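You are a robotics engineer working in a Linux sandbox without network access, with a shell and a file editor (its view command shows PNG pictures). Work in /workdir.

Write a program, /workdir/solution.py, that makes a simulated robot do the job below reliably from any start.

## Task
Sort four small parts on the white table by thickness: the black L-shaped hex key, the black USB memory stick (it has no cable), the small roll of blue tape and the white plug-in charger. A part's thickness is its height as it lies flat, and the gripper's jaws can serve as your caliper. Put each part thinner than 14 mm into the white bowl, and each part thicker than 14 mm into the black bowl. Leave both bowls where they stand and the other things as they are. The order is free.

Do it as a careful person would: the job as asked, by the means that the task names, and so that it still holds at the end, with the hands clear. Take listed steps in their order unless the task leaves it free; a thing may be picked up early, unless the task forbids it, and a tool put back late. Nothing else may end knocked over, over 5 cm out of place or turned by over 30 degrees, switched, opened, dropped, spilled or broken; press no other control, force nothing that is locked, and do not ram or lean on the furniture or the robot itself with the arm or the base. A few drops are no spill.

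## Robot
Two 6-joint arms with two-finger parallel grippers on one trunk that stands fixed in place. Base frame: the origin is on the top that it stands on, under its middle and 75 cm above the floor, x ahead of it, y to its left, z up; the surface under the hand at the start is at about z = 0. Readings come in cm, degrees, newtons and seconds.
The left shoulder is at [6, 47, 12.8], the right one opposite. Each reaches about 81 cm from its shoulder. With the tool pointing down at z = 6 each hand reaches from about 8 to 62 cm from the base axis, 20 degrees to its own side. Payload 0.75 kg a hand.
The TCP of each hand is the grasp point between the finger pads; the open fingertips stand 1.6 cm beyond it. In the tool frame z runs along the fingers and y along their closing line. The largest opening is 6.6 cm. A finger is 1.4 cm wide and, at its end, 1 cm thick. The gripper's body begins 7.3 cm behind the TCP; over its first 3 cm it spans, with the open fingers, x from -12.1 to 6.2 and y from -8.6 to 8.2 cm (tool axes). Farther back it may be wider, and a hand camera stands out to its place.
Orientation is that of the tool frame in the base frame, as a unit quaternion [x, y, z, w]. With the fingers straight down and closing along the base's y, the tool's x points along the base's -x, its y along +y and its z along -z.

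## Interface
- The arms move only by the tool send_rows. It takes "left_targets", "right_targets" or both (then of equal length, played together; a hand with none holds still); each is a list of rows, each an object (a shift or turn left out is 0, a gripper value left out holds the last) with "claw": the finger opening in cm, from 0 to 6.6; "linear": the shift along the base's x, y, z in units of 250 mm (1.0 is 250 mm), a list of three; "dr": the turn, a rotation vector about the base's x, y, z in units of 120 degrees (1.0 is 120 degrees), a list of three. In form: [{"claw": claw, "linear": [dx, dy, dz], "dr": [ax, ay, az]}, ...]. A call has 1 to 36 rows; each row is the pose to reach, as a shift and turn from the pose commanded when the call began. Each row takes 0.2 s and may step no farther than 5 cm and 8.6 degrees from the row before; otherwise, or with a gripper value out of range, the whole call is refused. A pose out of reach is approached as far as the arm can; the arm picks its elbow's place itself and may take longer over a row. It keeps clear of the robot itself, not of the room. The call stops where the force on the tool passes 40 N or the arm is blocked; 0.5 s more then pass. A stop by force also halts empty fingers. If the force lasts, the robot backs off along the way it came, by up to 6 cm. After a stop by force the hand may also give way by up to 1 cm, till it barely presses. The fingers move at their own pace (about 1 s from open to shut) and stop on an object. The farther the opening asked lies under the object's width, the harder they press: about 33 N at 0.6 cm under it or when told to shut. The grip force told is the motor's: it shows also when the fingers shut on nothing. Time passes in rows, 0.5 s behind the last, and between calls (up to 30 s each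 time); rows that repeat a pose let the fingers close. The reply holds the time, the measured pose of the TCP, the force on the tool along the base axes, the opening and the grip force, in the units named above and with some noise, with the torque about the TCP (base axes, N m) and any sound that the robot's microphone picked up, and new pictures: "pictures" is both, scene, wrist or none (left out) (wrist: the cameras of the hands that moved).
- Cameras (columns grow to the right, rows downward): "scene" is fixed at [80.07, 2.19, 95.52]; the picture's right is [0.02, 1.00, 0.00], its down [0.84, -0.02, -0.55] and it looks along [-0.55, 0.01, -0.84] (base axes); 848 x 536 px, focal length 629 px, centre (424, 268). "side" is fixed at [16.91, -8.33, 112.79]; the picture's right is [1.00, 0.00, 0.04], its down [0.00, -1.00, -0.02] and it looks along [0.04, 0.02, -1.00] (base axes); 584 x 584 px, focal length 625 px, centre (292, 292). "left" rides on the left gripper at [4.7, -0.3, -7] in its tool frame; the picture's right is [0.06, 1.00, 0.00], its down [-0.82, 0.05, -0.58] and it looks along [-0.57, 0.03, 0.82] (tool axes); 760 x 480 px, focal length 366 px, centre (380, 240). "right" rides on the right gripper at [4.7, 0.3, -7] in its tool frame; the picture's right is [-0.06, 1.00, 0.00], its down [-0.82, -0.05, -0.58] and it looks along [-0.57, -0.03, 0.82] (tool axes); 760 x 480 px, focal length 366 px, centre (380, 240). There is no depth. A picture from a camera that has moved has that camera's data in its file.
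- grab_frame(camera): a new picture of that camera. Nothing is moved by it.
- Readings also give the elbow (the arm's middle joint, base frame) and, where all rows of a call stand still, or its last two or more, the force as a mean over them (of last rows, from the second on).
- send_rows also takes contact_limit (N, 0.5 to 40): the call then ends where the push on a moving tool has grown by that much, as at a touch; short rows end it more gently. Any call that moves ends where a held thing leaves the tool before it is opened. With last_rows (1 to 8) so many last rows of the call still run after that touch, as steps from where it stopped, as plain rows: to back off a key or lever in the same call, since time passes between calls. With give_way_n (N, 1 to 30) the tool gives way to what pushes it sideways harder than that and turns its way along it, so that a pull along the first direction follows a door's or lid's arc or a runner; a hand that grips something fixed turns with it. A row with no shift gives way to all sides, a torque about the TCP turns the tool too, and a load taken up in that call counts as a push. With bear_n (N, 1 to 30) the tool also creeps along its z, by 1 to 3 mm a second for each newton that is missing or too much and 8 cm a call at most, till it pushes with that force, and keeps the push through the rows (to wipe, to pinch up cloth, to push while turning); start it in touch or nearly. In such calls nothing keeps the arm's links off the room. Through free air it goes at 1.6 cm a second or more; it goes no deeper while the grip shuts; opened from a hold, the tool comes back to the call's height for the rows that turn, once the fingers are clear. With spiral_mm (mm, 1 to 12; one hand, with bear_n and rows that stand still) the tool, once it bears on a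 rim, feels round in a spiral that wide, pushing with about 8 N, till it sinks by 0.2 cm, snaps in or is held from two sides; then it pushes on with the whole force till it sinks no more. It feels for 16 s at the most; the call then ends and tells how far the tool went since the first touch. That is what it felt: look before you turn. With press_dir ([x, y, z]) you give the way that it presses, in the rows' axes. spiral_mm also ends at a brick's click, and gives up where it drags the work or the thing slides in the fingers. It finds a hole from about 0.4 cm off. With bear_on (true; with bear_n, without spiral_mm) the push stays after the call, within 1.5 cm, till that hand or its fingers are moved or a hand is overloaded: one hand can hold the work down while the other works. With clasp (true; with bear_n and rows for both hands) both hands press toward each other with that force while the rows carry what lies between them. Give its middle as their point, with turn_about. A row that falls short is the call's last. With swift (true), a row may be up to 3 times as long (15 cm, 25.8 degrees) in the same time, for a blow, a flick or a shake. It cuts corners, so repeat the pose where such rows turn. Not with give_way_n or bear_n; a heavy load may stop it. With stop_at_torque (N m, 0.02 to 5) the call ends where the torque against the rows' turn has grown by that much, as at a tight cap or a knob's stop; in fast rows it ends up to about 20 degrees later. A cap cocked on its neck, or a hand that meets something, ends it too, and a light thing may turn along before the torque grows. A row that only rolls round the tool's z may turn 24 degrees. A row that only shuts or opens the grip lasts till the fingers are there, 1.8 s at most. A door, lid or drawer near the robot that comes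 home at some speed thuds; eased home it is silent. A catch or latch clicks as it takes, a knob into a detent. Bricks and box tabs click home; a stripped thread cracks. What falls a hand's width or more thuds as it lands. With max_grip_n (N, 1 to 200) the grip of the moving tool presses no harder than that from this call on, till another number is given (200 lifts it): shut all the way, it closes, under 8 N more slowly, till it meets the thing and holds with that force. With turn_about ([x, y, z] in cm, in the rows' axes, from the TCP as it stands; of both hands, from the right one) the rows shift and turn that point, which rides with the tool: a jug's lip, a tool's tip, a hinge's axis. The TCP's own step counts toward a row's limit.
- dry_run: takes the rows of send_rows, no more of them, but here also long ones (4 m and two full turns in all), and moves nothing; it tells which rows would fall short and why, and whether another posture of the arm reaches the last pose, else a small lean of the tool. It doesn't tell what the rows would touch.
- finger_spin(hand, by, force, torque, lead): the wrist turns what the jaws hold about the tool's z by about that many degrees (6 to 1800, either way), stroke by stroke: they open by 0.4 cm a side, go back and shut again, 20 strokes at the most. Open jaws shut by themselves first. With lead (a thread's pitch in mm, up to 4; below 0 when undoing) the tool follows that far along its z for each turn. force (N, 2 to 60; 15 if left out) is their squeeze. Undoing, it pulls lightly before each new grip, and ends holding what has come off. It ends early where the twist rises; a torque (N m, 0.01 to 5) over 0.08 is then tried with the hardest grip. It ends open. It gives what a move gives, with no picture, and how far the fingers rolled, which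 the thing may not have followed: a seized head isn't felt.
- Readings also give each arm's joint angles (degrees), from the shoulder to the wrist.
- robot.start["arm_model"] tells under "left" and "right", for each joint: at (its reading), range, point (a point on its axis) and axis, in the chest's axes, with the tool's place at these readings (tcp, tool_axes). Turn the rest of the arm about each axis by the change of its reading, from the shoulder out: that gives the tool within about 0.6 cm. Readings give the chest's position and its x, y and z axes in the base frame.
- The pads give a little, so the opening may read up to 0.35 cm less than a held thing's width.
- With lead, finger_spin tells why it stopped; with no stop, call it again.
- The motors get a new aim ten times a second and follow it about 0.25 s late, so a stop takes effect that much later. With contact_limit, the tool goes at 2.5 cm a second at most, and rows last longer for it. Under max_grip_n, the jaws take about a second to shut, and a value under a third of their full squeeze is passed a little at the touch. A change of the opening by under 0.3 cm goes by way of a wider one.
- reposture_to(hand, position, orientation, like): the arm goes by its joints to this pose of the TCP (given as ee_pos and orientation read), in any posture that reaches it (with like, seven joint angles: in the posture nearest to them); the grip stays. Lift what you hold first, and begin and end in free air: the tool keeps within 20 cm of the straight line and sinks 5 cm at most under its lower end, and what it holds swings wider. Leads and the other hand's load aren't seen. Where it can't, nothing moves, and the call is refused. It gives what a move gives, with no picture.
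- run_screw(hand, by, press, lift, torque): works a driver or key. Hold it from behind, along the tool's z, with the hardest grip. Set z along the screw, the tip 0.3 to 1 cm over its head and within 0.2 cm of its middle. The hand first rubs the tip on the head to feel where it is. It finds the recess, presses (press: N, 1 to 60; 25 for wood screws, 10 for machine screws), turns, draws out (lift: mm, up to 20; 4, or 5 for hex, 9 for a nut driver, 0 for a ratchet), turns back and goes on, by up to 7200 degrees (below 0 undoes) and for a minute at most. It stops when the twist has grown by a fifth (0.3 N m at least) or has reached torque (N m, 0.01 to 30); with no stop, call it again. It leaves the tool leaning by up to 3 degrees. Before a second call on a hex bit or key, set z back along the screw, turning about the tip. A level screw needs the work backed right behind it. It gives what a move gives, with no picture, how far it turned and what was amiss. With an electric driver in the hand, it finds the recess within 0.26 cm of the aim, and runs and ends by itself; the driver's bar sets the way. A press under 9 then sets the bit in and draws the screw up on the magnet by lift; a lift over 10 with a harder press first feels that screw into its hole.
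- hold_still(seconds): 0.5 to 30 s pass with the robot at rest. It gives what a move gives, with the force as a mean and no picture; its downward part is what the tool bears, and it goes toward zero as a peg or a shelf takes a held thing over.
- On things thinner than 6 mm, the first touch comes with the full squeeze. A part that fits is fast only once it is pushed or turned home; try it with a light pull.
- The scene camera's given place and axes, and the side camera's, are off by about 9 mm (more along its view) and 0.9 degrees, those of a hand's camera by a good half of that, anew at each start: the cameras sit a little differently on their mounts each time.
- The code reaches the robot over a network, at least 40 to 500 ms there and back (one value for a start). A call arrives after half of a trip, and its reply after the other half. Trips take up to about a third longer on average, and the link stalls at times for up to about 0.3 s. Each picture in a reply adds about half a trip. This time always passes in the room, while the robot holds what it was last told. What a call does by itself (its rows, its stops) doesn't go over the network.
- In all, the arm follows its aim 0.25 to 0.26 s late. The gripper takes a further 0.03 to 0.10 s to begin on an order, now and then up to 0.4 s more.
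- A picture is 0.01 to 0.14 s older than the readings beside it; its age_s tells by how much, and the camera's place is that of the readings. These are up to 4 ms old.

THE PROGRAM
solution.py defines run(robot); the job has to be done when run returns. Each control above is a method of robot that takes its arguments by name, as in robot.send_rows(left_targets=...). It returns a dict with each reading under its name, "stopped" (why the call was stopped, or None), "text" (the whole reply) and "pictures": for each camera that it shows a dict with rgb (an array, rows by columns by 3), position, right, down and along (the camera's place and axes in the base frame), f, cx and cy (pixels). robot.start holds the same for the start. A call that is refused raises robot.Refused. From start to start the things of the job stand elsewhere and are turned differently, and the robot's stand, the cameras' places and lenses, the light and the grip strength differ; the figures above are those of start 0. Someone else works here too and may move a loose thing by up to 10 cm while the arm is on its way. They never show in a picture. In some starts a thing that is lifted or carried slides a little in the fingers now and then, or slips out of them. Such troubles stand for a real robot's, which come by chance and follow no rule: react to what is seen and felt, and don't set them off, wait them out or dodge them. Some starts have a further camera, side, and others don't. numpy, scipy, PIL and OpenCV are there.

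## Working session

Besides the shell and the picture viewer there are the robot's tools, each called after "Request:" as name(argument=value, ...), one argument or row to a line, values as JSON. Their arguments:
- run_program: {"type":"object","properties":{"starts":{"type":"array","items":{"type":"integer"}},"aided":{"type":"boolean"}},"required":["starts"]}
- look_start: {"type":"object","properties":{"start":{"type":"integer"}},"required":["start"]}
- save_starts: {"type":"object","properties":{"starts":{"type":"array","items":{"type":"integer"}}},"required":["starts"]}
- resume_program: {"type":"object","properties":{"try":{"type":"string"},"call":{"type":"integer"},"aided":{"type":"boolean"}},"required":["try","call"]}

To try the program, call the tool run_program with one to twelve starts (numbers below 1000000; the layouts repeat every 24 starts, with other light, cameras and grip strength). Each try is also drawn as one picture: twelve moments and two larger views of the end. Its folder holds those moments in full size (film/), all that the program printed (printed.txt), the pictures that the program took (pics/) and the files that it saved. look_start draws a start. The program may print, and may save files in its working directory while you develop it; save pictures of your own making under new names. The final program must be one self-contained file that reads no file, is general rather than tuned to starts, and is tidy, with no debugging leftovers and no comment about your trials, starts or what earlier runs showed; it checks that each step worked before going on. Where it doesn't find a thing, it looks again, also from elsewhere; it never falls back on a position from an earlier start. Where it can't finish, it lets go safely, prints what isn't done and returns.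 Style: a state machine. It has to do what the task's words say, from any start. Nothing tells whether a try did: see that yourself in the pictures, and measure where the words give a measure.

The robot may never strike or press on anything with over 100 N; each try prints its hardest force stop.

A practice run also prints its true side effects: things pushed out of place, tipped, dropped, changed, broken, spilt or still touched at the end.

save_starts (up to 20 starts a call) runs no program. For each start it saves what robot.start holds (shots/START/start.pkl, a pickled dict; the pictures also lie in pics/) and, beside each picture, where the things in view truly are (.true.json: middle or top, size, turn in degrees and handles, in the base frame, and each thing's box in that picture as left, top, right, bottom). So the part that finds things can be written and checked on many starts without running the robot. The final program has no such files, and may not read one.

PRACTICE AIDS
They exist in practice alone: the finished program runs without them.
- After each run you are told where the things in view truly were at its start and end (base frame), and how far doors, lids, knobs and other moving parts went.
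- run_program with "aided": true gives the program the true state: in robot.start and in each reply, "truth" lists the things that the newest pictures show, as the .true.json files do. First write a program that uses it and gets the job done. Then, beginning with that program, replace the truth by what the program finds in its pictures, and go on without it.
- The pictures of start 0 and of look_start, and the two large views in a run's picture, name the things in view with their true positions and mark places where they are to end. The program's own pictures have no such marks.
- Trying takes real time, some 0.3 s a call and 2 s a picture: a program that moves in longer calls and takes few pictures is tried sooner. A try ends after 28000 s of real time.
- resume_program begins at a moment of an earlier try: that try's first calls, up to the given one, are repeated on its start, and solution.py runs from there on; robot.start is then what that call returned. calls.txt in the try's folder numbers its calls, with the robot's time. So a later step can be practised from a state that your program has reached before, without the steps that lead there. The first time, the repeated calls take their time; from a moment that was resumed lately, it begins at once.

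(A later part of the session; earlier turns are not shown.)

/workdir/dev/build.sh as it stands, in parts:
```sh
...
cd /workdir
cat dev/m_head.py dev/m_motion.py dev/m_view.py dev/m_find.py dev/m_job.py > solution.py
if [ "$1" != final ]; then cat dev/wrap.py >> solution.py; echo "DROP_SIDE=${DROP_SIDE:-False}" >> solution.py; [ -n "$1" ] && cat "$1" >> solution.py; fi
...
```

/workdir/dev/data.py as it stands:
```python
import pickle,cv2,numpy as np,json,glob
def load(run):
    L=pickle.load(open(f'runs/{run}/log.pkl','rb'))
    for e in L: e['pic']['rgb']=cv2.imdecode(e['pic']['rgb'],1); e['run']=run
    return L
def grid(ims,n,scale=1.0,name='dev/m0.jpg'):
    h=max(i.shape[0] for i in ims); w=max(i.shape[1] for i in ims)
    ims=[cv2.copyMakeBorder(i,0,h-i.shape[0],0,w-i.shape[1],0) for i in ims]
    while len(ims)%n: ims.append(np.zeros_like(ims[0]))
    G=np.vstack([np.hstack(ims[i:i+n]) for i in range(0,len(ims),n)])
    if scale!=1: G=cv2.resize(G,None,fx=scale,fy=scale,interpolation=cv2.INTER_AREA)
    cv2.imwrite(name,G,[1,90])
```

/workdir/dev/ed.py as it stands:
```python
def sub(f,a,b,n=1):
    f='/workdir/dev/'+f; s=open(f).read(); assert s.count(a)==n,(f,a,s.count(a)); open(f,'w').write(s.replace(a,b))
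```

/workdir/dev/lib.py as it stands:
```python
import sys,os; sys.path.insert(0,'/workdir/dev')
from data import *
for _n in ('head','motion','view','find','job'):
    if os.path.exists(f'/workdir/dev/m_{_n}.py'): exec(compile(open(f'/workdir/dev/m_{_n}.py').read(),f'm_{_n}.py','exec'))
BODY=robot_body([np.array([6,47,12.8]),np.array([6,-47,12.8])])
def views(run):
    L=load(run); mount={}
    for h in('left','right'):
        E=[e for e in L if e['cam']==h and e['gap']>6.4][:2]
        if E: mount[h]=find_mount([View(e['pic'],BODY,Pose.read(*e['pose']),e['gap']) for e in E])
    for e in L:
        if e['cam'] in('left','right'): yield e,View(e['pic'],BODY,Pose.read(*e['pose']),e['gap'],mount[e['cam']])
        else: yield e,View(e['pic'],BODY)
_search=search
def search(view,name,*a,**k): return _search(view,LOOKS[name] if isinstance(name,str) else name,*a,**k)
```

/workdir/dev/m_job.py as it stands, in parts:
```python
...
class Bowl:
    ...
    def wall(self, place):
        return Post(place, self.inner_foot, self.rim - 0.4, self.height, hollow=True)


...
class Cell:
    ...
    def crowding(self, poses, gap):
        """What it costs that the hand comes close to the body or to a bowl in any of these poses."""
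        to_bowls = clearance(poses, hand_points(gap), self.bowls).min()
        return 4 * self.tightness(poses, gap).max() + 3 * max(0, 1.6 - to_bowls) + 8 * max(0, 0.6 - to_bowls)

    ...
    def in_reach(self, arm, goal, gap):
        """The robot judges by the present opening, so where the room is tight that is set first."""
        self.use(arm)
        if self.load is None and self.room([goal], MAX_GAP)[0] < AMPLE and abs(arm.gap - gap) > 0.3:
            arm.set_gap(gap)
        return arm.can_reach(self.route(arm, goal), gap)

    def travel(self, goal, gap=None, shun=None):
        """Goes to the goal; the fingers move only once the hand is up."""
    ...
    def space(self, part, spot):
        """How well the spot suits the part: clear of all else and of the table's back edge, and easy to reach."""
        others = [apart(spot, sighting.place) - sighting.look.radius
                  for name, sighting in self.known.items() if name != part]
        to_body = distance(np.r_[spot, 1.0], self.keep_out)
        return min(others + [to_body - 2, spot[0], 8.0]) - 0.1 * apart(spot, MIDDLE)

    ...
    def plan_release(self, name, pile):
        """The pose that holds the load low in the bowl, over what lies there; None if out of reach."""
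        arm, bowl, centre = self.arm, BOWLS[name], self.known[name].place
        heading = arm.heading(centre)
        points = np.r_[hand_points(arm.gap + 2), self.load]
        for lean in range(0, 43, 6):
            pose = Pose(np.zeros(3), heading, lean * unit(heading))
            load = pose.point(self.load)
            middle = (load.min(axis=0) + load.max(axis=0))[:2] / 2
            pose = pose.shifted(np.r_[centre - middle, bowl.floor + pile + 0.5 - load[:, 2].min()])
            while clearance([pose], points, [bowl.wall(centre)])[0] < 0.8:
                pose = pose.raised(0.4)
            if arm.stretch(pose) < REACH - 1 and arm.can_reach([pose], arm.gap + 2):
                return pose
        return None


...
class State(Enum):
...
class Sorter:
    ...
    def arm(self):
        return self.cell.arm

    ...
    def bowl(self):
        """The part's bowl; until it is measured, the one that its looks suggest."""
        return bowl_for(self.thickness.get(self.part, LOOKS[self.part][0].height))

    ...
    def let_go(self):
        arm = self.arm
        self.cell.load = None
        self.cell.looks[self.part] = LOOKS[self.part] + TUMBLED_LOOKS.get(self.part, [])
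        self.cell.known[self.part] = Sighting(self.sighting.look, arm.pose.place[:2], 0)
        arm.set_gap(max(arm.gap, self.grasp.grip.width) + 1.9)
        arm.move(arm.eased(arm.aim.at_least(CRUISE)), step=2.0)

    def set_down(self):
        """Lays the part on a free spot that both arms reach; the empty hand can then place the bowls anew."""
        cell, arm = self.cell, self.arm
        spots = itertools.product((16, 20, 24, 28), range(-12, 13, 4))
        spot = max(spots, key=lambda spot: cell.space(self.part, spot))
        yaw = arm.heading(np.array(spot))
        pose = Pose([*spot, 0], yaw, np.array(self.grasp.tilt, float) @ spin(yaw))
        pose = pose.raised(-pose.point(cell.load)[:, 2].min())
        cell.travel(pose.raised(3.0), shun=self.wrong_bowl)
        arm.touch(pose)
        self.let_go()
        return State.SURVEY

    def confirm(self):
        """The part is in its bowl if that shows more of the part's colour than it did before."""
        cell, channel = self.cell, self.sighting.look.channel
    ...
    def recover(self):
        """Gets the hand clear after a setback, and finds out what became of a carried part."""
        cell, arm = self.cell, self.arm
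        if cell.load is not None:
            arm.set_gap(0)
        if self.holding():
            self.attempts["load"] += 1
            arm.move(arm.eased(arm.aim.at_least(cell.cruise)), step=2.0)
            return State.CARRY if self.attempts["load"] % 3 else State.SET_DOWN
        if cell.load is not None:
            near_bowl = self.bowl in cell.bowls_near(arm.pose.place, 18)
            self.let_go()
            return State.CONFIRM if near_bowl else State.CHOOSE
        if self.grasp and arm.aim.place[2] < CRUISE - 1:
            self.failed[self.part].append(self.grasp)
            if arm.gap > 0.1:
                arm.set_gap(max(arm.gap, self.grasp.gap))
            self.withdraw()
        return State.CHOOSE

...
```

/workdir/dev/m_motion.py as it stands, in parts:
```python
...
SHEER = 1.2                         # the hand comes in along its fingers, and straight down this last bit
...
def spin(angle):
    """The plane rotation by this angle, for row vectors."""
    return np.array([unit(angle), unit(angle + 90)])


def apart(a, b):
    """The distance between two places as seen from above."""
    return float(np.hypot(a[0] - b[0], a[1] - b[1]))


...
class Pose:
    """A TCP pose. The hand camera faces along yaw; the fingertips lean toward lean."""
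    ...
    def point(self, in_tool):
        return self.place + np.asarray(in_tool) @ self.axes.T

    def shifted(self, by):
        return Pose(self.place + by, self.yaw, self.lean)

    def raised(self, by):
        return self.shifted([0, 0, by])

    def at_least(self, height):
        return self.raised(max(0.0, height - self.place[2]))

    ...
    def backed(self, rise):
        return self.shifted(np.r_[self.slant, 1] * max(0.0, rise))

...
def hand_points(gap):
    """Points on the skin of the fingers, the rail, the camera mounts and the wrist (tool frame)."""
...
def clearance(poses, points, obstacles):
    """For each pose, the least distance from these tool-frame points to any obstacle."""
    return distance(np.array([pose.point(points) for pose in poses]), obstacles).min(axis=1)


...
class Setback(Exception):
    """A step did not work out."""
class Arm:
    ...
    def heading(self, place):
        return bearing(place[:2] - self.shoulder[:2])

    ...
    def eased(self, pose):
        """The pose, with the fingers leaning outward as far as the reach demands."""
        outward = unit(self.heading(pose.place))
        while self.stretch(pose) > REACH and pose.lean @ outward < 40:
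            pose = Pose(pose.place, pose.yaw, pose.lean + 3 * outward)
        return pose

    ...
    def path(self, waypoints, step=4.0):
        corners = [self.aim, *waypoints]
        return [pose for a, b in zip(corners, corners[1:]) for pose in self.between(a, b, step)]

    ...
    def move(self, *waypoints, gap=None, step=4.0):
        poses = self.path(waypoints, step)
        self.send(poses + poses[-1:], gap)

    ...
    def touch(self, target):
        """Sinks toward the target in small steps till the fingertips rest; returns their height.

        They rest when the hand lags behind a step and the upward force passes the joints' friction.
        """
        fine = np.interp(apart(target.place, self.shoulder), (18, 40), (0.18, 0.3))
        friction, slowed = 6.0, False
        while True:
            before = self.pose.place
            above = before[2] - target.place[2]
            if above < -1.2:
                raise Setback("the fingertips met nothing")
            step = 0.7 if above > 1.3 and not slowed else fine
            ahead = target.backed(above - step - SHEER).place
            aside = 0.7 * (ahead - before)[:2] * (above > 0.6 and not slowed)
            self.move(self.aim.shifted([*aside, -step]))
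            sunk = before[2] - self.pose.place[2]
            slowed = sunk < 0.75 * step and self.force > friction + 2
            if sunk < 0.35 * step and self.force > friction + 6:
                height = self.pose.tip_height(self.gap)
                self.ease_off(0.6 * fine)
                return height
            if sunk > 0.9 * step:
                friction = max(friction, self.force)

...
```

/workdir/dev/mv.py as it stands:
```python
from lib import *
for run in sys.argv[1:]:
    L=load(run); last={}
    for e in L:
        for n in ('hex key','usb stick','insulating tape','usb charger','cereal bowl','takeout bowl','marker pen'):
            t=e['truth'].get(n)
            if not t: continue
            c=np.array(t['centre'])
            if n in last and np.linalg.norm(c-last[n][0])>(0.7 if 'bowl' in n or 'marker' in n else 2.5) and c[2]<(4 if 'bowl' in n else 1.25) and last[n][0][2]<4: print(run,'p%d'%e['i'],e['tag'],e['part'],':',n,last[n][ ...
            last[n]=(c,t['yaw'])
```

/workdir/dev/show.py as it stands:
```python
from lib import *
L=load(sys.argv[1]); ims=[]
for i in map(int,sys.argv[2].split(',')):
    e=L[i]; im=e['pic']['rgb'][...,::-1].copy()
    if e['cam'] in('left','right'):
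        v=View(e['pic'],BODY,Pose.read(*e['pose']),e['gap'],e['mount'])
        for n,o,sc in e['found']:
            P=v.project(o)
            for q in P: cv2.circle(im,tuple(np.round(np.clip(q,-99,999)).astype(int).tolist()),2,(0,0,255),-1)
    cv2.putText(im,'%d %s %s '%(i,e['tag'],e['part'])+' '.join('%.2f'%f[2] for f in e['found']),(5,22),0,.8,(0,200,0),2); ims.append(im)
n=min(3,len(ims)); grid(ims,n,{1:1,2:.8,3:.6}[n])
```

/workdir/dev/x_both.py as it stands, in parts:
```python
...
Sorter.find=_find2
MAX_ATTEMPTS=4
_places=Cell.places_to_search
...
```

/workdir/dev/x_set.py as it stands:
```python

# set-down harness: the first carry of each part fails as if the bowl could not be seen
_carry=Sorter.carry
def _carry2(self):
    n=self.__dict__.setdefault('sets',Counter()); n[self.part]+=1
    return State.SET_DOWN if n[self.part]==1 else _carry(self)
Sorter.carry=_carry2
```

Request:
run_program(
  starts=[139,140,141,142,143,147],
  aided=true,
)

```text
start 139: the program ran to its end; ended at 904 s after 580 calls; force stops 0; side effects: none; picture: runs/033_start139/film.png
truly, at the start (base frame, cm): usb stick middle [9.5, -11.1, 0.5], turned -9.0 degrees; cereal bowl middle [17.7, -22.2, 3.4], turned -94.0 degrees; usb charger middle [23.9, 18.4, 1.2], turned 163.0 degrees; takeout bowl middle [39.2, 10.0, 3.5], turned 83.0 degrees; insulating tape middle [10.6, 6.6, 1.0], turned -133.0 degrees; hex key middle [1.2, -16.9, 0.3], turned 163.0 degrees; onion middle [42.0, -20.0, 3.9], turned 10.0 degrees; banana middle [39.5, 24.2, 1.6]; marker pen middle [21.0, -38.0, 0.9], turned 0.0 degrees; paper cup middle [56.0, -18.0, 5.6], turned 0.0 degrees; chilli middle [35.9, 32.8, 0.9], turned 0.0 degrees; dinner plate middle [49.0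, -40.0, 1.3], turned 0.0 degrees; raisin bagel middle [36.0, 44.3, 1.9]
truly, at the end (base frame, cm): usb stick middle [17.3, -22.5, 1.3], turned -113.0 degrees; cereal bowl middle [17.7, -22.2, 3.4], turned -94.0 degrees; usb charger middle [38.8, 10.4, 1.6], turned 138.0 degrees; takeout bowl middle [39.2, 10.0, 3.5], turned 83.0 degrees; insulating tape middle [17.6, -1.4, 1.0], turned -136.0 degrees; hex key middle [16.8, -22.8, 2.7], turned 56.0 degrees; raisin bagel middle [36.0, 44.3, 1.9]; potato middle [24.9, 55.9, 2.6], turned 70.0 degrees; marker pen middle [21.0, -38.0, 0.9], turned 0.0 degrees; chilli middle [35.9, 32.8, 0.9], turned 0.0 degrees; dinner plate middle [49.0, -40.0, 1.3], turned 0.0 degrees; banana middle [39.5, 24.2, 1.6]; wide usb plug middle [19.6, 68.8, 0.3], turned -140.0 degrees; onion middle [42.0, -20.0, 3.9], turned 10.0 degrees
harness put charger at [12.5 37.3] d 1.7 angle -145
charger: 23 mm thick, for the black bowl
harness put tape at [5.9 3.7] d 2.0 angle -32
straddle: doubtful reading of 1 mm for the tape
straddle: doubtful reading of 1 mm for the tape
harness skips USB stick
USB stick: 9 mm thick, for the white bowl
harness skips hex key
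hex key: 5 mm thick, for the white bowl
tape: 18 mm thick, for the black bowl
not done: tape
cpu 75 pics 72

start 140: the program ran to its end; ended at 786 s after 504 calls; force stops 1, the hardest at 40 N; side effects: none; picture: runs/033_start140/film.png
truly, at the start (base frame, cm): usb stick middle [11.7, -0.8, 0.5], turned 112.0 degrees; cereal bowl middle [31.7, -14.0, 3.4], turned 0.0 degrees; usb charger middle [12.3, 21.8, 1.2], turned -9.0 degrees; takeout bowl middle [42.7, 6.5, 3.5], turned -62.0 degrees; insulating tape middle [19.6, 4.1, 1.0], turned -136.0 degrees; hex key middle [5.8, -20.6, 0.3], turned 130.0 degrees; onion middle [46.7, -20.0, 3.9], turned 10.0 degrees; banana middle [44.5, 24.2, 1.6]; chilli middle [40.9, 32.8, 0.9], turned 0.0 degrees; paper cup middle [60.7, -18.0, 5.6], turned 0.0 degrees; marker pen middle [25.7, -38.0, 0.9], turned 0.0 degrees; raisin bagel middle [41.0, 44.3, 1.9]; dinner plate middle [53.7, -40.0, 1.3], turned 0.0 degrees
truly, at the end (base frame, cm): usb stick middle [32.1, -13.7, 1.3], turned 55.0 degrees; cereal bowl middle [31.7, -14.0, 3.4], turned 0.0 degrees; usb charger middle [43.1, 5.8, 1.6], turned -46.0 degrees; takeout bowl middle [42.7, 6.5, 3.5], turned -62.0 degrees; insulating tape middle [43.0, 6.5, 3.8], turned -115.0 degrees; hex key middle [31.1, -13.3, 3.3], turned 61.0 degrees; marker pen middle [25.7, -38.0, 0.9], turned 0.0 degrees; potato middle [29.9, 55.9, 2.6], turned 70.0 degrees; raisin bagel middle [41.0, 44.3, 1.9]; chilli middle [40.9, 32.8, 0.9], turned 0.0 degrees; dinner plate middle [53.7, -40.0, 1.3], turned 0.0 degrees; wide usb plug middle [24.6, 68.8, 0.3], turned -140.0 degrees; banana middle [44.5, 24.2, 1.6]; onion middle [46.7, -20.0, 3.9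], turned 10.0 degrees
harness put charger at [ 8.6 35.8] d 1.5 angle -113
charger: 24 mm thick, for the black bowl
harness skips tape
tape: 19 mm thick, for the black bowl
harness skips USB stick
USB stick: 9 mm thick, for the white bowl
harness a move ended early: stopped in row 9 (right hand): the force
harness put hex key at [ 1.8 -5.4] d 0.8 angle -161
hex key: 4 mm thick, for the white bowl
all four parts are sorted
cpu 66 pics 64

start 141: the program ran to its end; ended at 852 s after 698 calls; force stops 0; side effects: none; picture: runs/033_start141/film.png
truly, at the start (base frame, cm): usb stick middle [17.4, -20.7, 0.5], turned 53.0 degrees; cereal bowl middle [38.0, -32.2, 3.4], turned -83.0 degrees; usb charger middle [13.7, -0.4, 1.2], turned 85.0 degrees; takeout bowl middle [51.8, -5.1, 3.5], turned -143.0 degrees; insulating tape middle [9.0, -10.6, 1.0], turned 45.0 degrees; hex key middle [22.8, -35.7, 0.3], turned -179.0 degrees; potato middle [29.9, 45.9, 2.6], turned 70.0 degrees; raisin bagel middle [41.0, 34.3, 1.9]; marker pen middle [32.0, -53.6, 0.9], turned 0.0 degrees; wide usb plug middle [24.6, 58.8, 0.3], turned -140.0 degrees; chilli middle [40.9, 22.8, 0.9], turned 0.0 degrees; long usb cable middle [53.8, 67.0, 0.2]; onion middle [53.0, -35.6, 3.9], turned 10.0 degrees; cross screwdriver middle [31.0, 76.0, 1.5], turned 8.0 degrees; tape wad middle [64.5, 65.8, 0.4], turned -30.0 degrees; banana middle [44.5, 14.2, 1.6]
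truly, at the end (base frame, cm): usb stick middle [38.3, -31.8, 1.3], turned 36.0 degrees; cereal bowl middle [38.0, -32.2, 3.4], turned -83.0 degrees; usb charger middle [51.3, -3.1, 1.6], turned 37.0 degrees; takeout bowl middle [51.0, -5.1, 3.5], turned -147.0 degrees; insulating tape middle [17.7, 1.5, 1.0], turned 29.0 degrees; hex key middle [38.7, -32.4, 2.6], turned -155.0 degrees; potato middle [29.9, 45.9, 2.6], turned 70.0 degrees; marker pen middle [32.0, -53.6, 0.9], turned 0.0 degrees; raisin bagel middle [41.0, 34.3, 1.9]; wide usb plug middle [24.6, 58.8, 0.3], turned -140.0 degrees; onion middle [53.0, -35.6, 3.9], turned 10.0 degrees; chilli middle [40.9, 22.8, 0.9], turned 0.0 degrees; cross screwdriver middle [31.0, 76.0, 1.5], turned 8.0 degrees; dinner plate middle [60.0, -55.6, 1.3], turned 0.0 degrees; long usb cable middle [53.8, 67.0, 0.2]; banana middle [44.5, 14.2, 1.6]
harness put charger at [ 6.3 -1.1] d 1.5 angle 96
charger: 25 mm thick, for the black bowl
harness put tape at [ 3.7 -5.5] d 1.7 angle 56
straddle: doubtful reading of 1 mm for the tape
straddle: doubtful reading of 0 mm for the tape
harness put USB stick at [ 10.5 -34.9] d 2.9 angle -15
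USB stick: 8 mm thick, for the white bowl
harness skips hex key
hex key: 5 mm thick, for the white bowl
tape: 18 mm thick, for the black bowl
not done: tape
cpu 118 pics 72

start 142: the program ran to its end; ended at 790 s after 530 calls; force stops 0; side effects: none; picture: runs/033_start142/film.png
truly, at the start (base frame, cm): usb stick middle [8.8, -20.9, 0.5], turned 41.0 degrees; cereal bowl middle [35.0, -20.1, 3.4], turned 178.0 degrees; usb charger middle [19.5, 3.8, 1.2], turned -90.0 degrees; takeout bowl middle [42.5, 1.0, 3.5], turned 17.0 degrees; insulating tape middle [12.4, -4.9, 1.0], turned -134.0 degrees; hex key middle [15.9, -36.1, 0.3], turned 86.0 degrees; raisin bagel middle [41.0, 39.3, 1.9]; potato middle [29.9, 50.9, 2.6], turned 70.0 degrees; marker pen middle [28.0, -43.0, 0.9], turned 0.0 degrees; chilli middle [40.9, 27.8, 0.9], turned 0.0 degrees; onion middle [49.0, -25.0, 3.9], turned 10.0 degrees; banana middle [44.5, 19.2, 1.6]; long usb cable middle [53.8, 72.0, 0.2]; dinner plate middle [56.0, -45.0, 1.3], turned 0.0 degrees; cross screwdriver middle [31.0, 81.0, 1.5], turned 8.0 degrees
truly, at the end (base frame, cm): usb stick middle [35.5, -20.1, 1.3], turned 42.0 degrees; cereal bowl middle [35.0, -20.1, 3.4], turned 178.0 degrees; usb charger middle [43.4, 0.5, 1.6], turned -50.0 degrees; takeout bowl middle [42.5, 1.0, 3.5], turned 17.0 degrees; insulating tape middle [42.3, 0.5, 3.8], turned 176.0 degrees; hex key middle [34.0, -19.6, 2.8], turned 54.0 degrees; potato middle [29.9, 50.9, 2.6], turned 70.0 degrees; marker pen middle [28.0, -43.0, 0.9], turned 0.0 degrees; raisin bagel middle [41.0, 39.3, 1.9]; chilli middle [40.9, 27.8, 0.9], turned 0.0 degrees; dinner plate middle [56.0, -45.0, 1.3],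 turned 0.0 degrees; onion middle [49.0, -25.0, 3.9], turned 10.0 degrees; banana middle [44.5, 19.2, 1.6]
harness put charger at [6.4 1. ] d 1.5 angle 78
charger: 23 mm thick, for the black bowl
harness put tape at [ 6.4 -3.6] d 2.4 angle 29
tape: 18 mm thick, for the black bowl
harness put USB stick at [  7.6 -33.9] d 3.2 angle -41
USB stick: 9 mm thick, for the white bowl
harness skips hex key
hex key: 5 mm thick, for the white bowl
all four parts are sorted
cpu 60 pics 68

start 143: the program ran to its end; ended at 975 s after 745 calls; force stops 0; side effects: none; picture: runs/033_start143/film.png
truly, at the start (base frame, cm): usb stick middle [13.7, -13.7, 0.5], turned 139.0 degrees; cereal bowl middle [33.2, -24.9, 3.4], turned 7.0 degrees; usb charger middle [11.1, 1.0, 1.2], turned -154.0 degrees; takeout bowl middle [46.8, 2.7, 3.5], turned -171.0 degrees; insulating tape middle [24.1, -5.3, 1.0], turned 119.0 degrees; hex key middle [18.6, -31.9, 0.3], turned 122.0 degrees; raisin bagel middle [41.0, 44.3, 1.9]; marker pen middle [32.0, -41.0, 0.9], turned 0.0 degrees; potato middle [29.9, 55.9, 2.6], turned 70.0 degrees; chilli middle [40.9, 32.8, 0.9], turned 0.0 degrees; banana middle [44.5, 24.2, 1.6]; onion middle [53.0, -23.0, 3.9], turned 10.0 degrees; dinner plate middle [60.0, -43.0, 1.3], turned 0.0 degrees; paper cup middle [67.0, -21.0, 5.6], turned 0.0 degrees; long usb cable middle [53.8, 77.0, 0.2]
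truly, at the end (base frame, cm): usb stick middle [32.8, -24.1, 1.3], turned 46.0 degrees; cereal bowl middle [33.2, -24.9, 3.4], turned 7.0 degrees; usb charger middle [19.1, -2.9, 1.2], turned -107.0 degrees; takeout bowl middle [46.8, 2.7, 3.5], turned -171.0 degrees; insulating tape middle [46.5, 2.1, 1.4], turned 100.0 degrees; hex key middle [32.0, -24.7, 2.8], turned 35.0 degrees; marker pen middle [32.0, -41.0, 0.9], turned 0.0 degrees; potato middle [29.9, 55.9, 2.6], turned 70.0 degrees; raisin bagel middle [41.0, 44.3, 1.9]; chilli middle [40.9, 32.8, 0.9], turned 0.0 degrees; banana middle [44.5, 24.2, 1.6]; dinner plate middle [60.0, -43.0, 1.3], turned 0.0 degrees; onion middle [53.0, -23.0, 3.9], turned 10.0 degrees
harness put charger at [5.6 0.5] d 0.7 angle 23
approach: no grasp of the charger is in reach
approach: no grasp of the charger is in reach
approach: no grasp of the charger is in reach
harness skips tape
tape: 19 mm thick, for the black bowl
harness skips USB stick
USB stick: 9 mm thick, for the white bowl
harness skips hex key
hex key: 5 mm thick, for the white bowl
charger: 23 mm thick, for the black bowl
not done: charger
cpu 87 pics 57

start 147: the program ran to its end; ended at 822 s after 539 calls; force stops 0; side effects: none; picture: runs/033_start147/film.png
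truly, at the start (base frame, cm): usb stick middle [12.4, -19.0, 0.5], turned 71.0 degrees; cereal bowl middle [34.2, -29.0, 3.4], turned 59.0 degrees; usb charger middle [13.3, 5.2, 1.2], turned 19.0 degrees; takeout bowl middle [43.0, 7.8, 3.5], turned 14.0 degrees; insulating tape middle [24.2, 0.1, 1.0], turned -118.0 degrees; hex key middle [13.6, -27.7, 0.3], turned -150.0 degrees; potato middle [29.9, 55.9, 2.6], turned 70.0 degrees; marker pen middle [32.0, -41.6, 0.9], turned 0.0 degrees; raisin bagel middle [41.0, 44.3, 1.9]; chilli middle [40.9, 32.8, 0.9], turned 0.0 degrees; wide usb plug middle [24.6, 68.8, 0.3], turned -140.0 degrees; onion middle [53.0, -23.6, 3.9], turned 10.0 degrees; banana middle [44.5, 24.2, 1.6]; dinner plate middle [60.0, -43.6, 1.3], turned 0.0 degrees
truly, at the end (base frame, cm): usb stick middle [34.7, -28.9, 1.3], turned 34.0 degrees; cereal bowl middle [34.2, -29.0, 3.4], turned 59.0 degrees; usb charger middle [44.6, 8.0, 1.6], turned -52.0 degrees; takeout bowl middle [43.0, 7.8, 3.5], turned 14.0 degrees; insulating tape middle [43.9, 8.9, 3.8], turned -132.0 degrees; hex key middle [34.9, -29.9, 2.8], turned -148.0 degrees; marker pen middle [32.0, -41.6, 0.9], turned 0.0 degrees; potato middle [29.9, 55.9, 2.6], turned 70.0 degrees; raisin bagel middle [41.0, 44.3, 1.9]; chilli middle [40.9, 32.8, 0.9], turned 0.0 degrees; wide usb plug middle [24.6, 68.8, 0.3], turned -140.0 degrees; banana middle [44.5, 24.2, 1.6]; dinner plate middle [60.0, -43.6, 1.3], turned 0.0 degrees; onion middle [53.0, -23.6, 3.9], turned 10.0 degrees
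harness put charger at [6.  2.2] d 1.5 angle 2
charger: 23 mm thick, for the black bowl
set_down: a move ended early: out of reach
harness put tape at [6.2 0.1] d 1.3 angle -1
tape: 18 mm thick, for the black bowl
harness the USB stick is no longer in sight
harness put USB stick at [ 3.8 -5.6] d 1.8 angle 129
USB stick: 9 mm thick, for the white bowl
harness put hex key at [  9.5 -36.2] d 1.4 angle 140
hex key: 4 mm thick, for the white bowl
all four parts are sorted
cpu 84 pics 71
```

```bash
cd /workdir; for r in 033_start139 033_start141; do grep -v '^      #' runs/$r/trace.txt | grep -v 'bowl' | grep -B8 -A1 'doubtful' | cut -c1-130; done; OMP_NUM_THREADS=1 python3 dev/mv.py 033_start141 | grep bowl; grep -B14 -A6 'SETBACK a move ended early: out' runs/033_start147/trace.txt | cut -c1-200
```

```text
    p28 wrist tape: [L0 0.99 s1.00 e[0.4, 0.7]]
APPROACH tape #213 t326
    p29 track blue: [0.96 s1.00 d[0.0, 0.2]]
    p30 track blue: [0.96 s1.00 d[0.0, -0.1]]
    grasp left pt[2.3, -0.8] roll-24 tilt(24, 0) gap3.6 cost0.8
FEEL_TOP tape #219 t338
    p31 track blue: [0.98 s1.00 d[-0.1, 0.2]]
STRADDLE tape #237 t362
  SETBACK doubtful reading of 1 mm for the tape
RECOVER tape #248 t377
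--
    p32 wrist tape: [L0 1.00 s1.00 e[0.5, 0.4]]
APPROACH tape #253 t383
    p33 track blue: [0.98 s1.00 d[-0.3, 0.5]]
    p34 track blue: [0.98 s1.00 d[0.0, -0.1]]
    grasp left pt[2.4, 0.0] roll-3 tilt(35, 0) gap2.9 cost1.5
FEEL_TOP tape #259 t399
    p35 track blue: [1.00 s0.98 d[0.1, 0.2]]
STRADDLE tape #276 t422
  SETBACK doubtful reading of 1 mm for the tape
RECOVER tape #286 t436
    p27 wrist tape: [L0 0.76 s1.00 e[0.3, -2.7]]
    p28 track blue: [0.86 s0.87 d[0.5, 0.5]]
    p28 wrist tape: [L0 0.87 s0.87 e[0.7, -2.2]]
    grasp right pt[2.3, -0.8] roll-21 tilt(35, 0) gap2.9 cost0.2
FEEL_TOP tape #301 t361
    p29 track blue: [0.84 s0.92 d[-0.1, -0.1]]
    p29 wrist tape: [L0 0.83 s0.92 e[0.8, -2.0]] [L0 0.11 s0.68 e[-0.2, -6.7]]
STRADDLE tape #320 t381
  SETBACK doubtful reading of 1 mm for the tape
RECOVER tape #332 t393
--
    p30 wrist tape: [L0 0.98 s1.00 e[-1.1, -1.4]]
APPROACH tape #337 t399
    p31 track blue: [0.95 s1.00 d[0.9, -0.0]]
    p32 track blue: [0.96 s1.00 d[0.6, -0.0]]
    grasp right pt[2.4, 0.0] roll0 tilt(24, 0) gap2.9 cost1.4
FEEL_TOP tape #345 t426
    p33 track blue: [0.95 s1.00 d[0.1, -0.4]]
STRADDLE tape #364 t445
  SETBACK doubtful reading of 0 mm for the tape
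RECOVER tape #374 t455
033_start141 p22 confirm charger : takeout bowl [51.8 -5.1] -143 -> [51.  -5.1] -147
      #77 t121 l [7.77, 3.86, 1.42] g5.88 F[5.0, -1.0, 15.0] 
      #78 t122 l [7.77, 3.87, 1.42] g5.87 F[4.0, 0.0, 13.0] 
      #79 t123 l [7.77, 3.88, 1.42] g5.88 F[4.0, 1.0, 9.0] 
      #80 t124 l [7.77, 3.88, 1.42] g5.84 F[2.0, 1.0, 7.0] 
      #81 t126 l [7.77, 3.9, 1.42] g5.82 F[1.0, 1.0, 4.0] 
      #82 t127 l [7.75, 3.93, 1.4] g5.81 F[1.0, -1.0, 1.0] 
SEIZE charger #82 t127
      #83 t128 l [7.61, 4.06, 1.41] g3.50 F[1.0, 1.0, 2.0] 
      #84 t131 l [13.49, 6.32, 1.47] g3.50 F[3.0, -10.0, -6.0] 
      #85 t133 l [13.39, 6.59, 4.46] g3.50 F[-1.0, 1.0, -10.0] 
CARRY charger #85 t133
SET_DOWN charger #85 t133
      #86 t135 l [13.55, 6.13, 15.17] g3.50 F[-1.0, 1.0, -10.0] 
      #87 t140 l [15.74, -7.96, 11.64] g3.49 F[3.0, -7.0, 3.0] 
  SETBACK a move ended early: out of reach
RECOVER charger #87 t140
      #88 t141 l [15.72, -7.95, 12.02] g3.51 F[-2.0, 15.0, -2.0] 
      #89 t142 l [15.71, -8.11, 14.32] g3.51 F[6.0, -33.0, 4.0] 
CARRY charger #89 t142
      #91 t146 l [40.8, 10.77, 14.89] g3.51 F[15.0, -16.0, 1.0] 
    p12 wrist black bowl: [L0 1.00 s0.46 e[0.5, 0.4]] [L0 0.75 s0.42 e[-0.3, 0.2]]
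```

```bash
cd /workdir; OMP_NUM_THREADS=1 python3 dev/show.py 033_start139 30,31,35; cp dev/m0.jpg dev/m1.jpg; OMP_NUM_THREADS=1 python3 dev/show.py 033_start141 28,29,33; python3 -c "
import cv2,numpy as np
cv2.imwrite('dev/m0.jpg',np.vstack([cv2.imread('dev/m1.jpg'),cv2.imread('dev/m0.jpg')]))"; sed -n '/^FEEL_TOP tape #219/,/^RECOVER tape #248/p' runs/033_start139/trace.txt | cut -c1-100;  sed -n '/^FEEL_TOP tape #345/,/^RECOVER tape #374/p' runs/033_start141/trace.txt | cut -c1-100; OMP_NUM_THREADS=1 python3 - <<'E'
import sys; sys.path.insert(0,'dev')
from lib import *
for r,idx in (('033_start139',(30,31,32,35,36)),('033_start141',(28,29,30,33,34))):
    L=load(r); print([(i,L[i]['truth']['insulating tape']['centre']) for i in idx])
E
```

```text
FEEL_TOP tape #219 t338
      #220 t340 l [8.76, 5.78, 6.7] g0.00 F[0.0, 9.0, 1.0] 
      #221 t342 l [8.72, 4.94, 5.87] g0.00 F[0.0, 10.0, 3.0] 
      #222 t343 l [8.75, 4.31, 5.18] g0.00 F[-1.0, 11.0, 2.0] 
      #223 t344 l [8.74, 3.98, 4.48] g0.00 F[-0.0, 11.0, 3.0] 
      #224 t346 l [8.65, 3.77, 4.21] g0.00 F[0.0, 10.0, 3.0] 
      #225 t347 l [8.63, 3.59, 4.08] g0.00 F[-0.0, 5.0, 4.0] 
      #226 t348 l [8.59, 3.54, 3.93] g0.00 F[1.0, -1.0, 6.0] 
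      #227 t350 l [8.58, 3.52, 3.6] g0.00 F[2.0, -0.0, 5.0] 
      #228 t351 l [8.6, 3.39, 3.57] g0.00 F[1.0, -1.0, 9.0] 
      #229 t352 l [8.61, 3.27, 3.56] g0.00 F[1.0, 0.0, 13.0] 
      #230 t353 l [8.61, 3.27, 3.55] g0.00 F[-0.0, 3.0, 10.0] 
      #231 t354 l [8.61, 3.26, 3.56] g0.00 F[-0.0, 4.0, 5.0] 
      #232 t356 l [8.61, 3.29, 3.56] g0.00 F[-0.0, 4.0, 3.0] 
      #233 t357 l [8.6, 3.32, 3.56] g0.00 F[-1.0, 1.0, 2.0] 
      #234 t358 l [8.59, 3.37, 3.56] g0.00 F[0.0, -0.0, 0.0] 
      #235 t360 l [9.19, 6.84, 9.7] g0.00 F[2.0, -12.0, -3.0] 
      #236 t362 l [8.94, 5.38, 6.96] g3.62 F[1.0, 1.0, 5.0] 
    p31 track blue: [0.98 s1.00 d[-0.1, 0.2]]
STRADDLE tape #237 t362
      #238 t364 l [8.9, 5.41, 6.28] g3.62 F[0.0, -2.0, 7.0] 
      #239 t366 l [8.92, 5.26, 5.52] g3.62 F[-0.0, -2.0, 7.0] 
      #240 t367 l [8.97, 5.06, 4.83] g3.62 F[0.0, 0.0, 6.0] 
      #241 t368 l [8.8, 4.88, 3.96] g3.62 F[0.0, 4.0, 4.0] 
      #242 t369 l [8.69, 4.41, 3.48] g3.60 F[-0.0, 9.0, 8.0] 
      #243 t370 l [8.65, 3.88, 3.48] g3.62 F[-0.0, 12.0, 16.0] 
      #244 t372 l [8.65, 3.83, 3.48] g3.62 F[-1.0, 11.0, 10.0] 
      #245 t373 l [8.63, 3.81, 3.47] g3.62 F[-0.0, 6.0, 8.0] 
      #246 t374 l [8.64, 3.84, 3.48] g3.60 F[-2.0, 4.0, 2.0] 
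      #247 t376 l [8.66, 3.87, 3.5] g3.59 F[-0.0, 8.0, 3.0] 
      #248 t377 l [8.62, 3.94, 3.48] g3.59 F[-1.0, 5.0, 0.0] 
  SETBACK doubtful reading of 1 mm for the tape
RECOVER tape #248 t377
FEEL_TOP tape #345 t426
      #346 t427 r [5.66, -8.07, 6.58] g0.00 F[1.0, -8.0, 3.0] 
      #347 t428 r [6.24, -7.21, 5.91] g0.00 F[-1.0, -10.0, 2.0] 
      #348 t429 r [6.59, -6.63, 5.11] g0.00 F[-1.0, -11.0, 2.0] 
      #349 t430 r [6.72, -6.3, 4.48] g0.00 F[-2.0, -10.0, 3.0] 
      #350 t431 r [6.75, -6.14, 4.23] g0.00 F[-2.0, -8.0, 3.0] 
      #351 t432 r [6.75, -6.01, 4.08] g0.00 F[1.0, -4.0, 4.0] 
      #352 t433 r [6.77, -5.91, 3.96] g0.00 F[-0.0, -1.0, 6.0] 
      #353 t434 r [6.76, -5.79, 3.65] g0.00 F[-0.0, -1.0, 5.0] 
      #354 t435 r [6.76, -5.77, 3.41] g0.00 F[-2.0, 2.0, 6.0] 
      #355 t436 r [6.77, -5.77, 3.28] g0.00 F[1.0, -1.0, 10.0] 
      #356 t437 r [6.77, -5.65, 3.29] g0.00 F[0.0, -1.0, 11.0] 
      #357 t438 r [6.8, -5.49, 3.29] g0.00 F[-0.0, 0.0, 15.0] 
      #358 t439 r [6.79, -5.49, 3.29] g0.00 F[-1.0, 1.0, 10.0] 
      #359 t440 r [6.79, -5.49, 3.29] g0.00 F[-2.0, 1.0, 8.0] 
      #360 t441 r [6.83, -5.58, 3.27] g0.00 F[-2.0, 1.0, 5.0] 
      #361 t442 r [6.87, -5.71, 3.3] g0.00 F[-1.0, 2.0, 1.0] 
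      #362 t444 r [6.3, -9.39, 9.81] g0.00 F[1.0, 6.0, -7.0] 
      #363 t445 r [6.32, -7.56, 7.02] g2.90 F[0.0, 0.0, 5.0] 
    p33 track blue: [0.95 s1.00 d[0.1, -0.4]]
STRADDLE tape #364 t445
      #365 t447 r [6.55, -8.04, 6.34] g2.90 F[-1.0, 1.0, 5.0] 
      #366 t448 r [6.82, -7.91, 5.74] g2.90 F[-1.0, 1.0, 7.0] 
      #367 t448 r [6.84, -7.74, 5.11] g2.90 F[-0.0, 1.0, 7.0] 
      #368 t450 r [6.85, -7.51, 4.17] g2.90 F[-0.0, -1.0, 5.0] 
      #369 t450 r [6.83, -7.38, 3.35] g2.90 F[-1.0, -10.0, 6.0] 
      #370 t451 r [6.85, -6.52, 3.3] g2.87 F[1.0, -12.0, 15.0] 
      #371 t452 r [6.88, -6.39, 3.31] g2.87 F[1.0, -11.0, 10.0] 
      #372 t453 r [6.87, -6.38, 3.32] g2.89 F[-1.0, -7.0, 4.0] 
      #373 t454 r [6.86, -6.42, 3.32] g2.89 F[1.0, -9.0, 10.0] 
      #374 t455 r [6.82, -6.46, 3.31] g2.89 F[1.0, -2.0, 1.0] 
  SETBACK doubtful reading of 0 mm for the tape
RECOVER tape #374 t455
[(30, [5.7, 3.2, 1.0]), (31, [5.6, 3.4, 1.0]), (32, [5.4, 2.9, 1.0]), (35, [5.5, 3.1, 1.0]), (36, [5.6, 2.6, 1.0])]
[(28, [3.9, -5.1, 1.0]), (29, [3.8, -5.2, 1.0]), (30, [3.9, -4.1, 1.0]), (33, [4.0, -4.6, 1.0]), (34, [4.0, -3.8, 1.0])]
```

View /workdir/dev/m0.jpg

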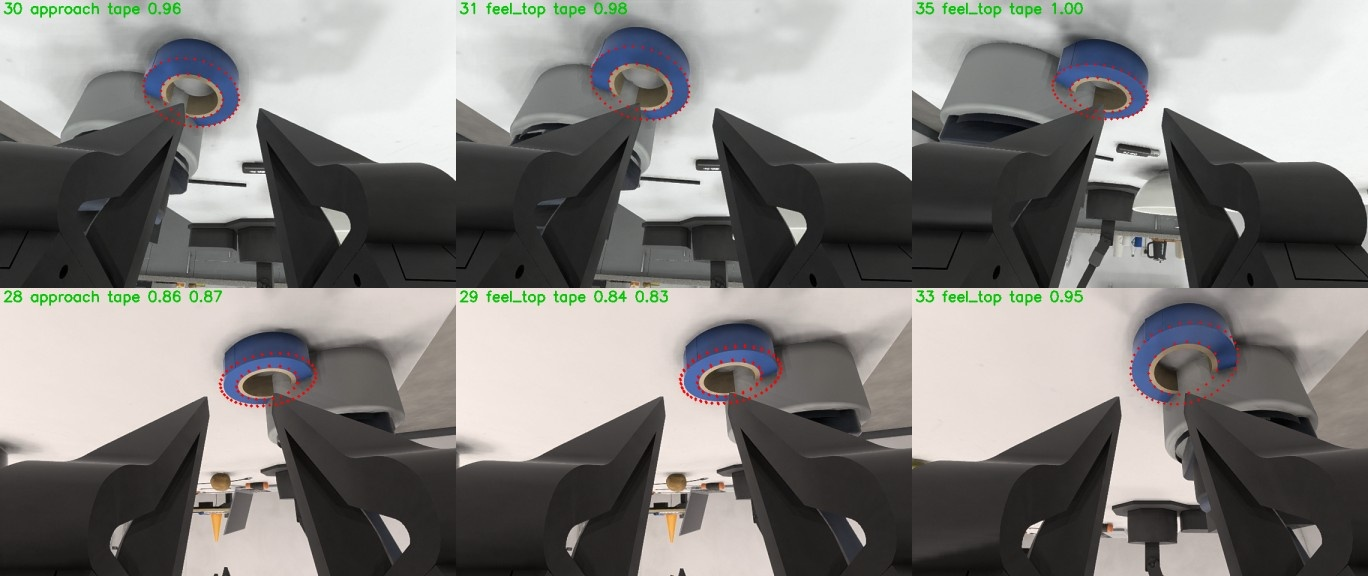

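```bash
cd /workdir; sed -n '/^RELEASE charger/,/^CHOOSE/p' runs/033_start141/trace.txt | cut -c1-110; grep -B8 '^RELEASE charger' runs/033_start141/trace.txt | cut -c1-110; grep grasp runs/033_start141/trace.txt | head -4; ls runs/033_start141/film | head -3;  OMP_NUM_THREADS=1 python3 dev/show.py 033_start141 21,22
```

```text
RELEASE charger #260 t284
      #262 t286 r [49.71, -5.27, 15.08] g3.48 F[-15.0, -14.0, -4.0] 
      #263 t288 r [49.83, -5.22, 6.13] g3.48 F[2.0, 3.0, 4.0] 
      #264 t289 r [50.53, -5.0, 3.41] g3.48 F[2.0, 2.0, 5.0] 
      #265 t291 r [50.53, -5.01, 3.4] g5.38 F[-6.0, -6.0, -2.0] 
      #266 t293 r [50.55, -5.07, 14.28] g5.38 F[-1.0, -0.0, -6.0] 
CONFIRM charger #266 t293
      #268 t294 r [47.48, -7.78, 15.9] g6.60 F[-8.0, -7.0, -6.0] 
    p22 wrist black bowl: [L0 1.00 s0.65 e[-1.0, 0.2]] [L0 0.74 s0.56 e[-2.1, 0.1]]
    p22 inbowl white 15.6
CHOOSE charger #269 t294
      #254 t276 r [19.49, -0.07, 1.61] g5.75 F[1.0, -2.0, 2.0] 
SEIZE charger #254 t276
      #255 t278 r [19.41, -0.07, 1.58] g3.48 F[1.0, -1.0, 2.0] 
      #256 t279 r [19.27, -0.46, 3.27] g3.48 F[-1.0, 0.0, -8.0] 
CARRY charger #256 t279
      #258 t281 r [19.36, 0.26, 15.33] g3.48 F[0.0, -1.0, -8.0] 
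      #259 t284 r [46.82, -8.08, 16.64] g3.48 F[-17.0, -16.0, -6.0] 
    p21 wrist black bowl: [L0 1.00 s0.42 e[-0.8, 0.2]]
RELEASE charger #260 t284
    grasp left pt[-1.2, 0.0] roll53 tilt(-12, 0) gap2.3 cost3.5
    grasp right pt[0.0, 0.0] roll3 tilt(0, 9) gap5.8 cost0.0
    grasp right pt[0.0, 0.0] roll-1 tilt(0, 0) gap5.8 cost0.0
    grasp right pt[2.3, -0.8] roll-21 tilt(35, 0) gap2.9 cost0.2
00_0s.png
01_37s.png
02_69s.png
```

View /workdir/dev/m0.jpg

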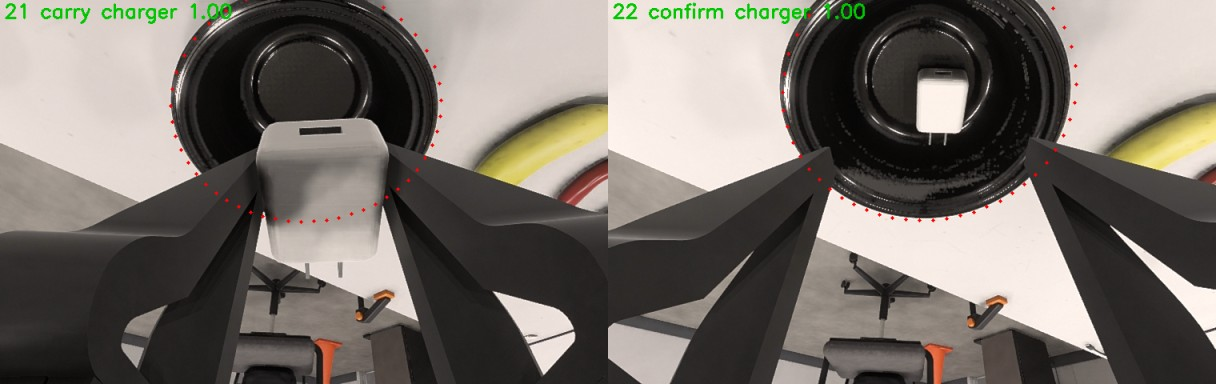

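```bash
cd /workdir/dev; python3 - <<'E'
from ed import sub
sub('m_motion.py','''        They rest when the hand lags behind a step and the upward force passes the joints' friction.
        """
        fine = np.interp(apart(target.place, self.shoulder), (18, 40), (0.18, 0.3))
        friction, slowed = 6.0, False
''','''        They rest when the hand lags behind a step and the upward force passes the joints' friction.
        That friction also holds the hand off its line, so on the way it waits to be back on it.
        """
        fine = np.interp(apart(target.place, self.shoulder), (18, 40), (0.18, 0.3))
        friction, slowed, waits = 6.0, False, 0
''')
sub('m_motion.py','''            step = 0.7 if above > 1.3 and not slowed else fine
            ahead = target.backed(above - step - SHEER).place
            aside = 0.7 * (ahead - before)[:2] * (above > 0.6 and not slowed)
            self.move(self.aim.shifted([*aside, -step]))
''','''            step = 0.7 if above > 1.3 and not slowed else fine
            free = above > 0.6 and not slowed
            off_line = (target.backed(above - SHEER).place - before)[:2]
            if free and waits < 5 and np.linalg.norm(off_line) > 0.5:
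                waits += 1
                self.move(self.aim.shifted([*0.8 * off_line, 0]))
                continue
            aside = 0.7 * free * (target.backed(above - step - SHEER).place - before)[:2]
            self.move(self.aim.shifted([*aside, -step]))
''')
sub('m_job.py','''        heading = arm.heading(centre)
        points = np.r_[hand_points(arm.gap + 2), self.load]
''','''        heading, wall, hand = arm.heading(centre), [bowl.wall(centre)], hand_points(arm.gap + 2)
''')
sub('m_job.py','''            while clearance([pose], points, [bowl.wall(centre)])[0] < 0.8:
''','''            while clearance([pose], hand, wall)[0] < 1.4 or clearance([pose], self.load, wall)[0] < 0.8:
''')
sub('m_job.py','''        spots = itertools.product((16, 20, 24, 28), range(-12, 13, 4))
        spot = max(spots, key=lambda spot: cell.space(self.part, spot))
        yaw = arm.heading(np.array(spot))
        pose = Pose([*spot, 0], yaw, np.array(self.grasp.tilt, float) @ spin(yaw))
        pose = pose.raised(-pose.point(cell.load)[:, 2].min())
        cell.travel(pose.raised(3.0), shun=self.wrong_bowl)
        arm.touch(pose)
        self.let_go()
        return State.SURVEY
''','''        spots = itertools.product((16, 20, 24, 28), range(-12, 13, 4))
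        for spot in sorted(spots, key=lambda spot: -cell.space(self.part, spot)):
            yaw = arm.heading(np.array(spot))
            pose = Pose([*spot, 0], yaw, np.array(self.grasp.tilt, float) @ spin(yaw))
            pose = pose.raised(-pose.point(cell.load)[:, 2].min())
            if cell.crowding([pose], arm.gap + 2) == 0 and cell.in_reach(arm, pose, arm.gap):
                cell.travel(pose.backed(3.0), shun=self.wrong_bowl)
                arm.touch(pose)
                self.let_go()
                return State.SURVEY
        raise Setback(f"no free spot for the {self.part} is in reach")
''')
sub('m_job.py','''            self.attempts["load"] += 1
            arm.move(arm.eased(arm.aim.at_least(cell.cruise)), step=2.0)
''','''            self.attempts["load"] += 1
            arm.move(arm.eased(arm.aim.at_least(cell.cruise)), step=2.0)
            if self.attempts["load"] > 2 * MAX_ATTEMPTS:
                return State.FINISH
''')
E
sed -i 's/^MAX_ATTEMPTS=4/MAX_ATTEMPTS=7/' x_tight.py; cat x_tight.py x_set.py > x_both.py; ./build.sh dev/x_both.py
```

```text
(no output)
```

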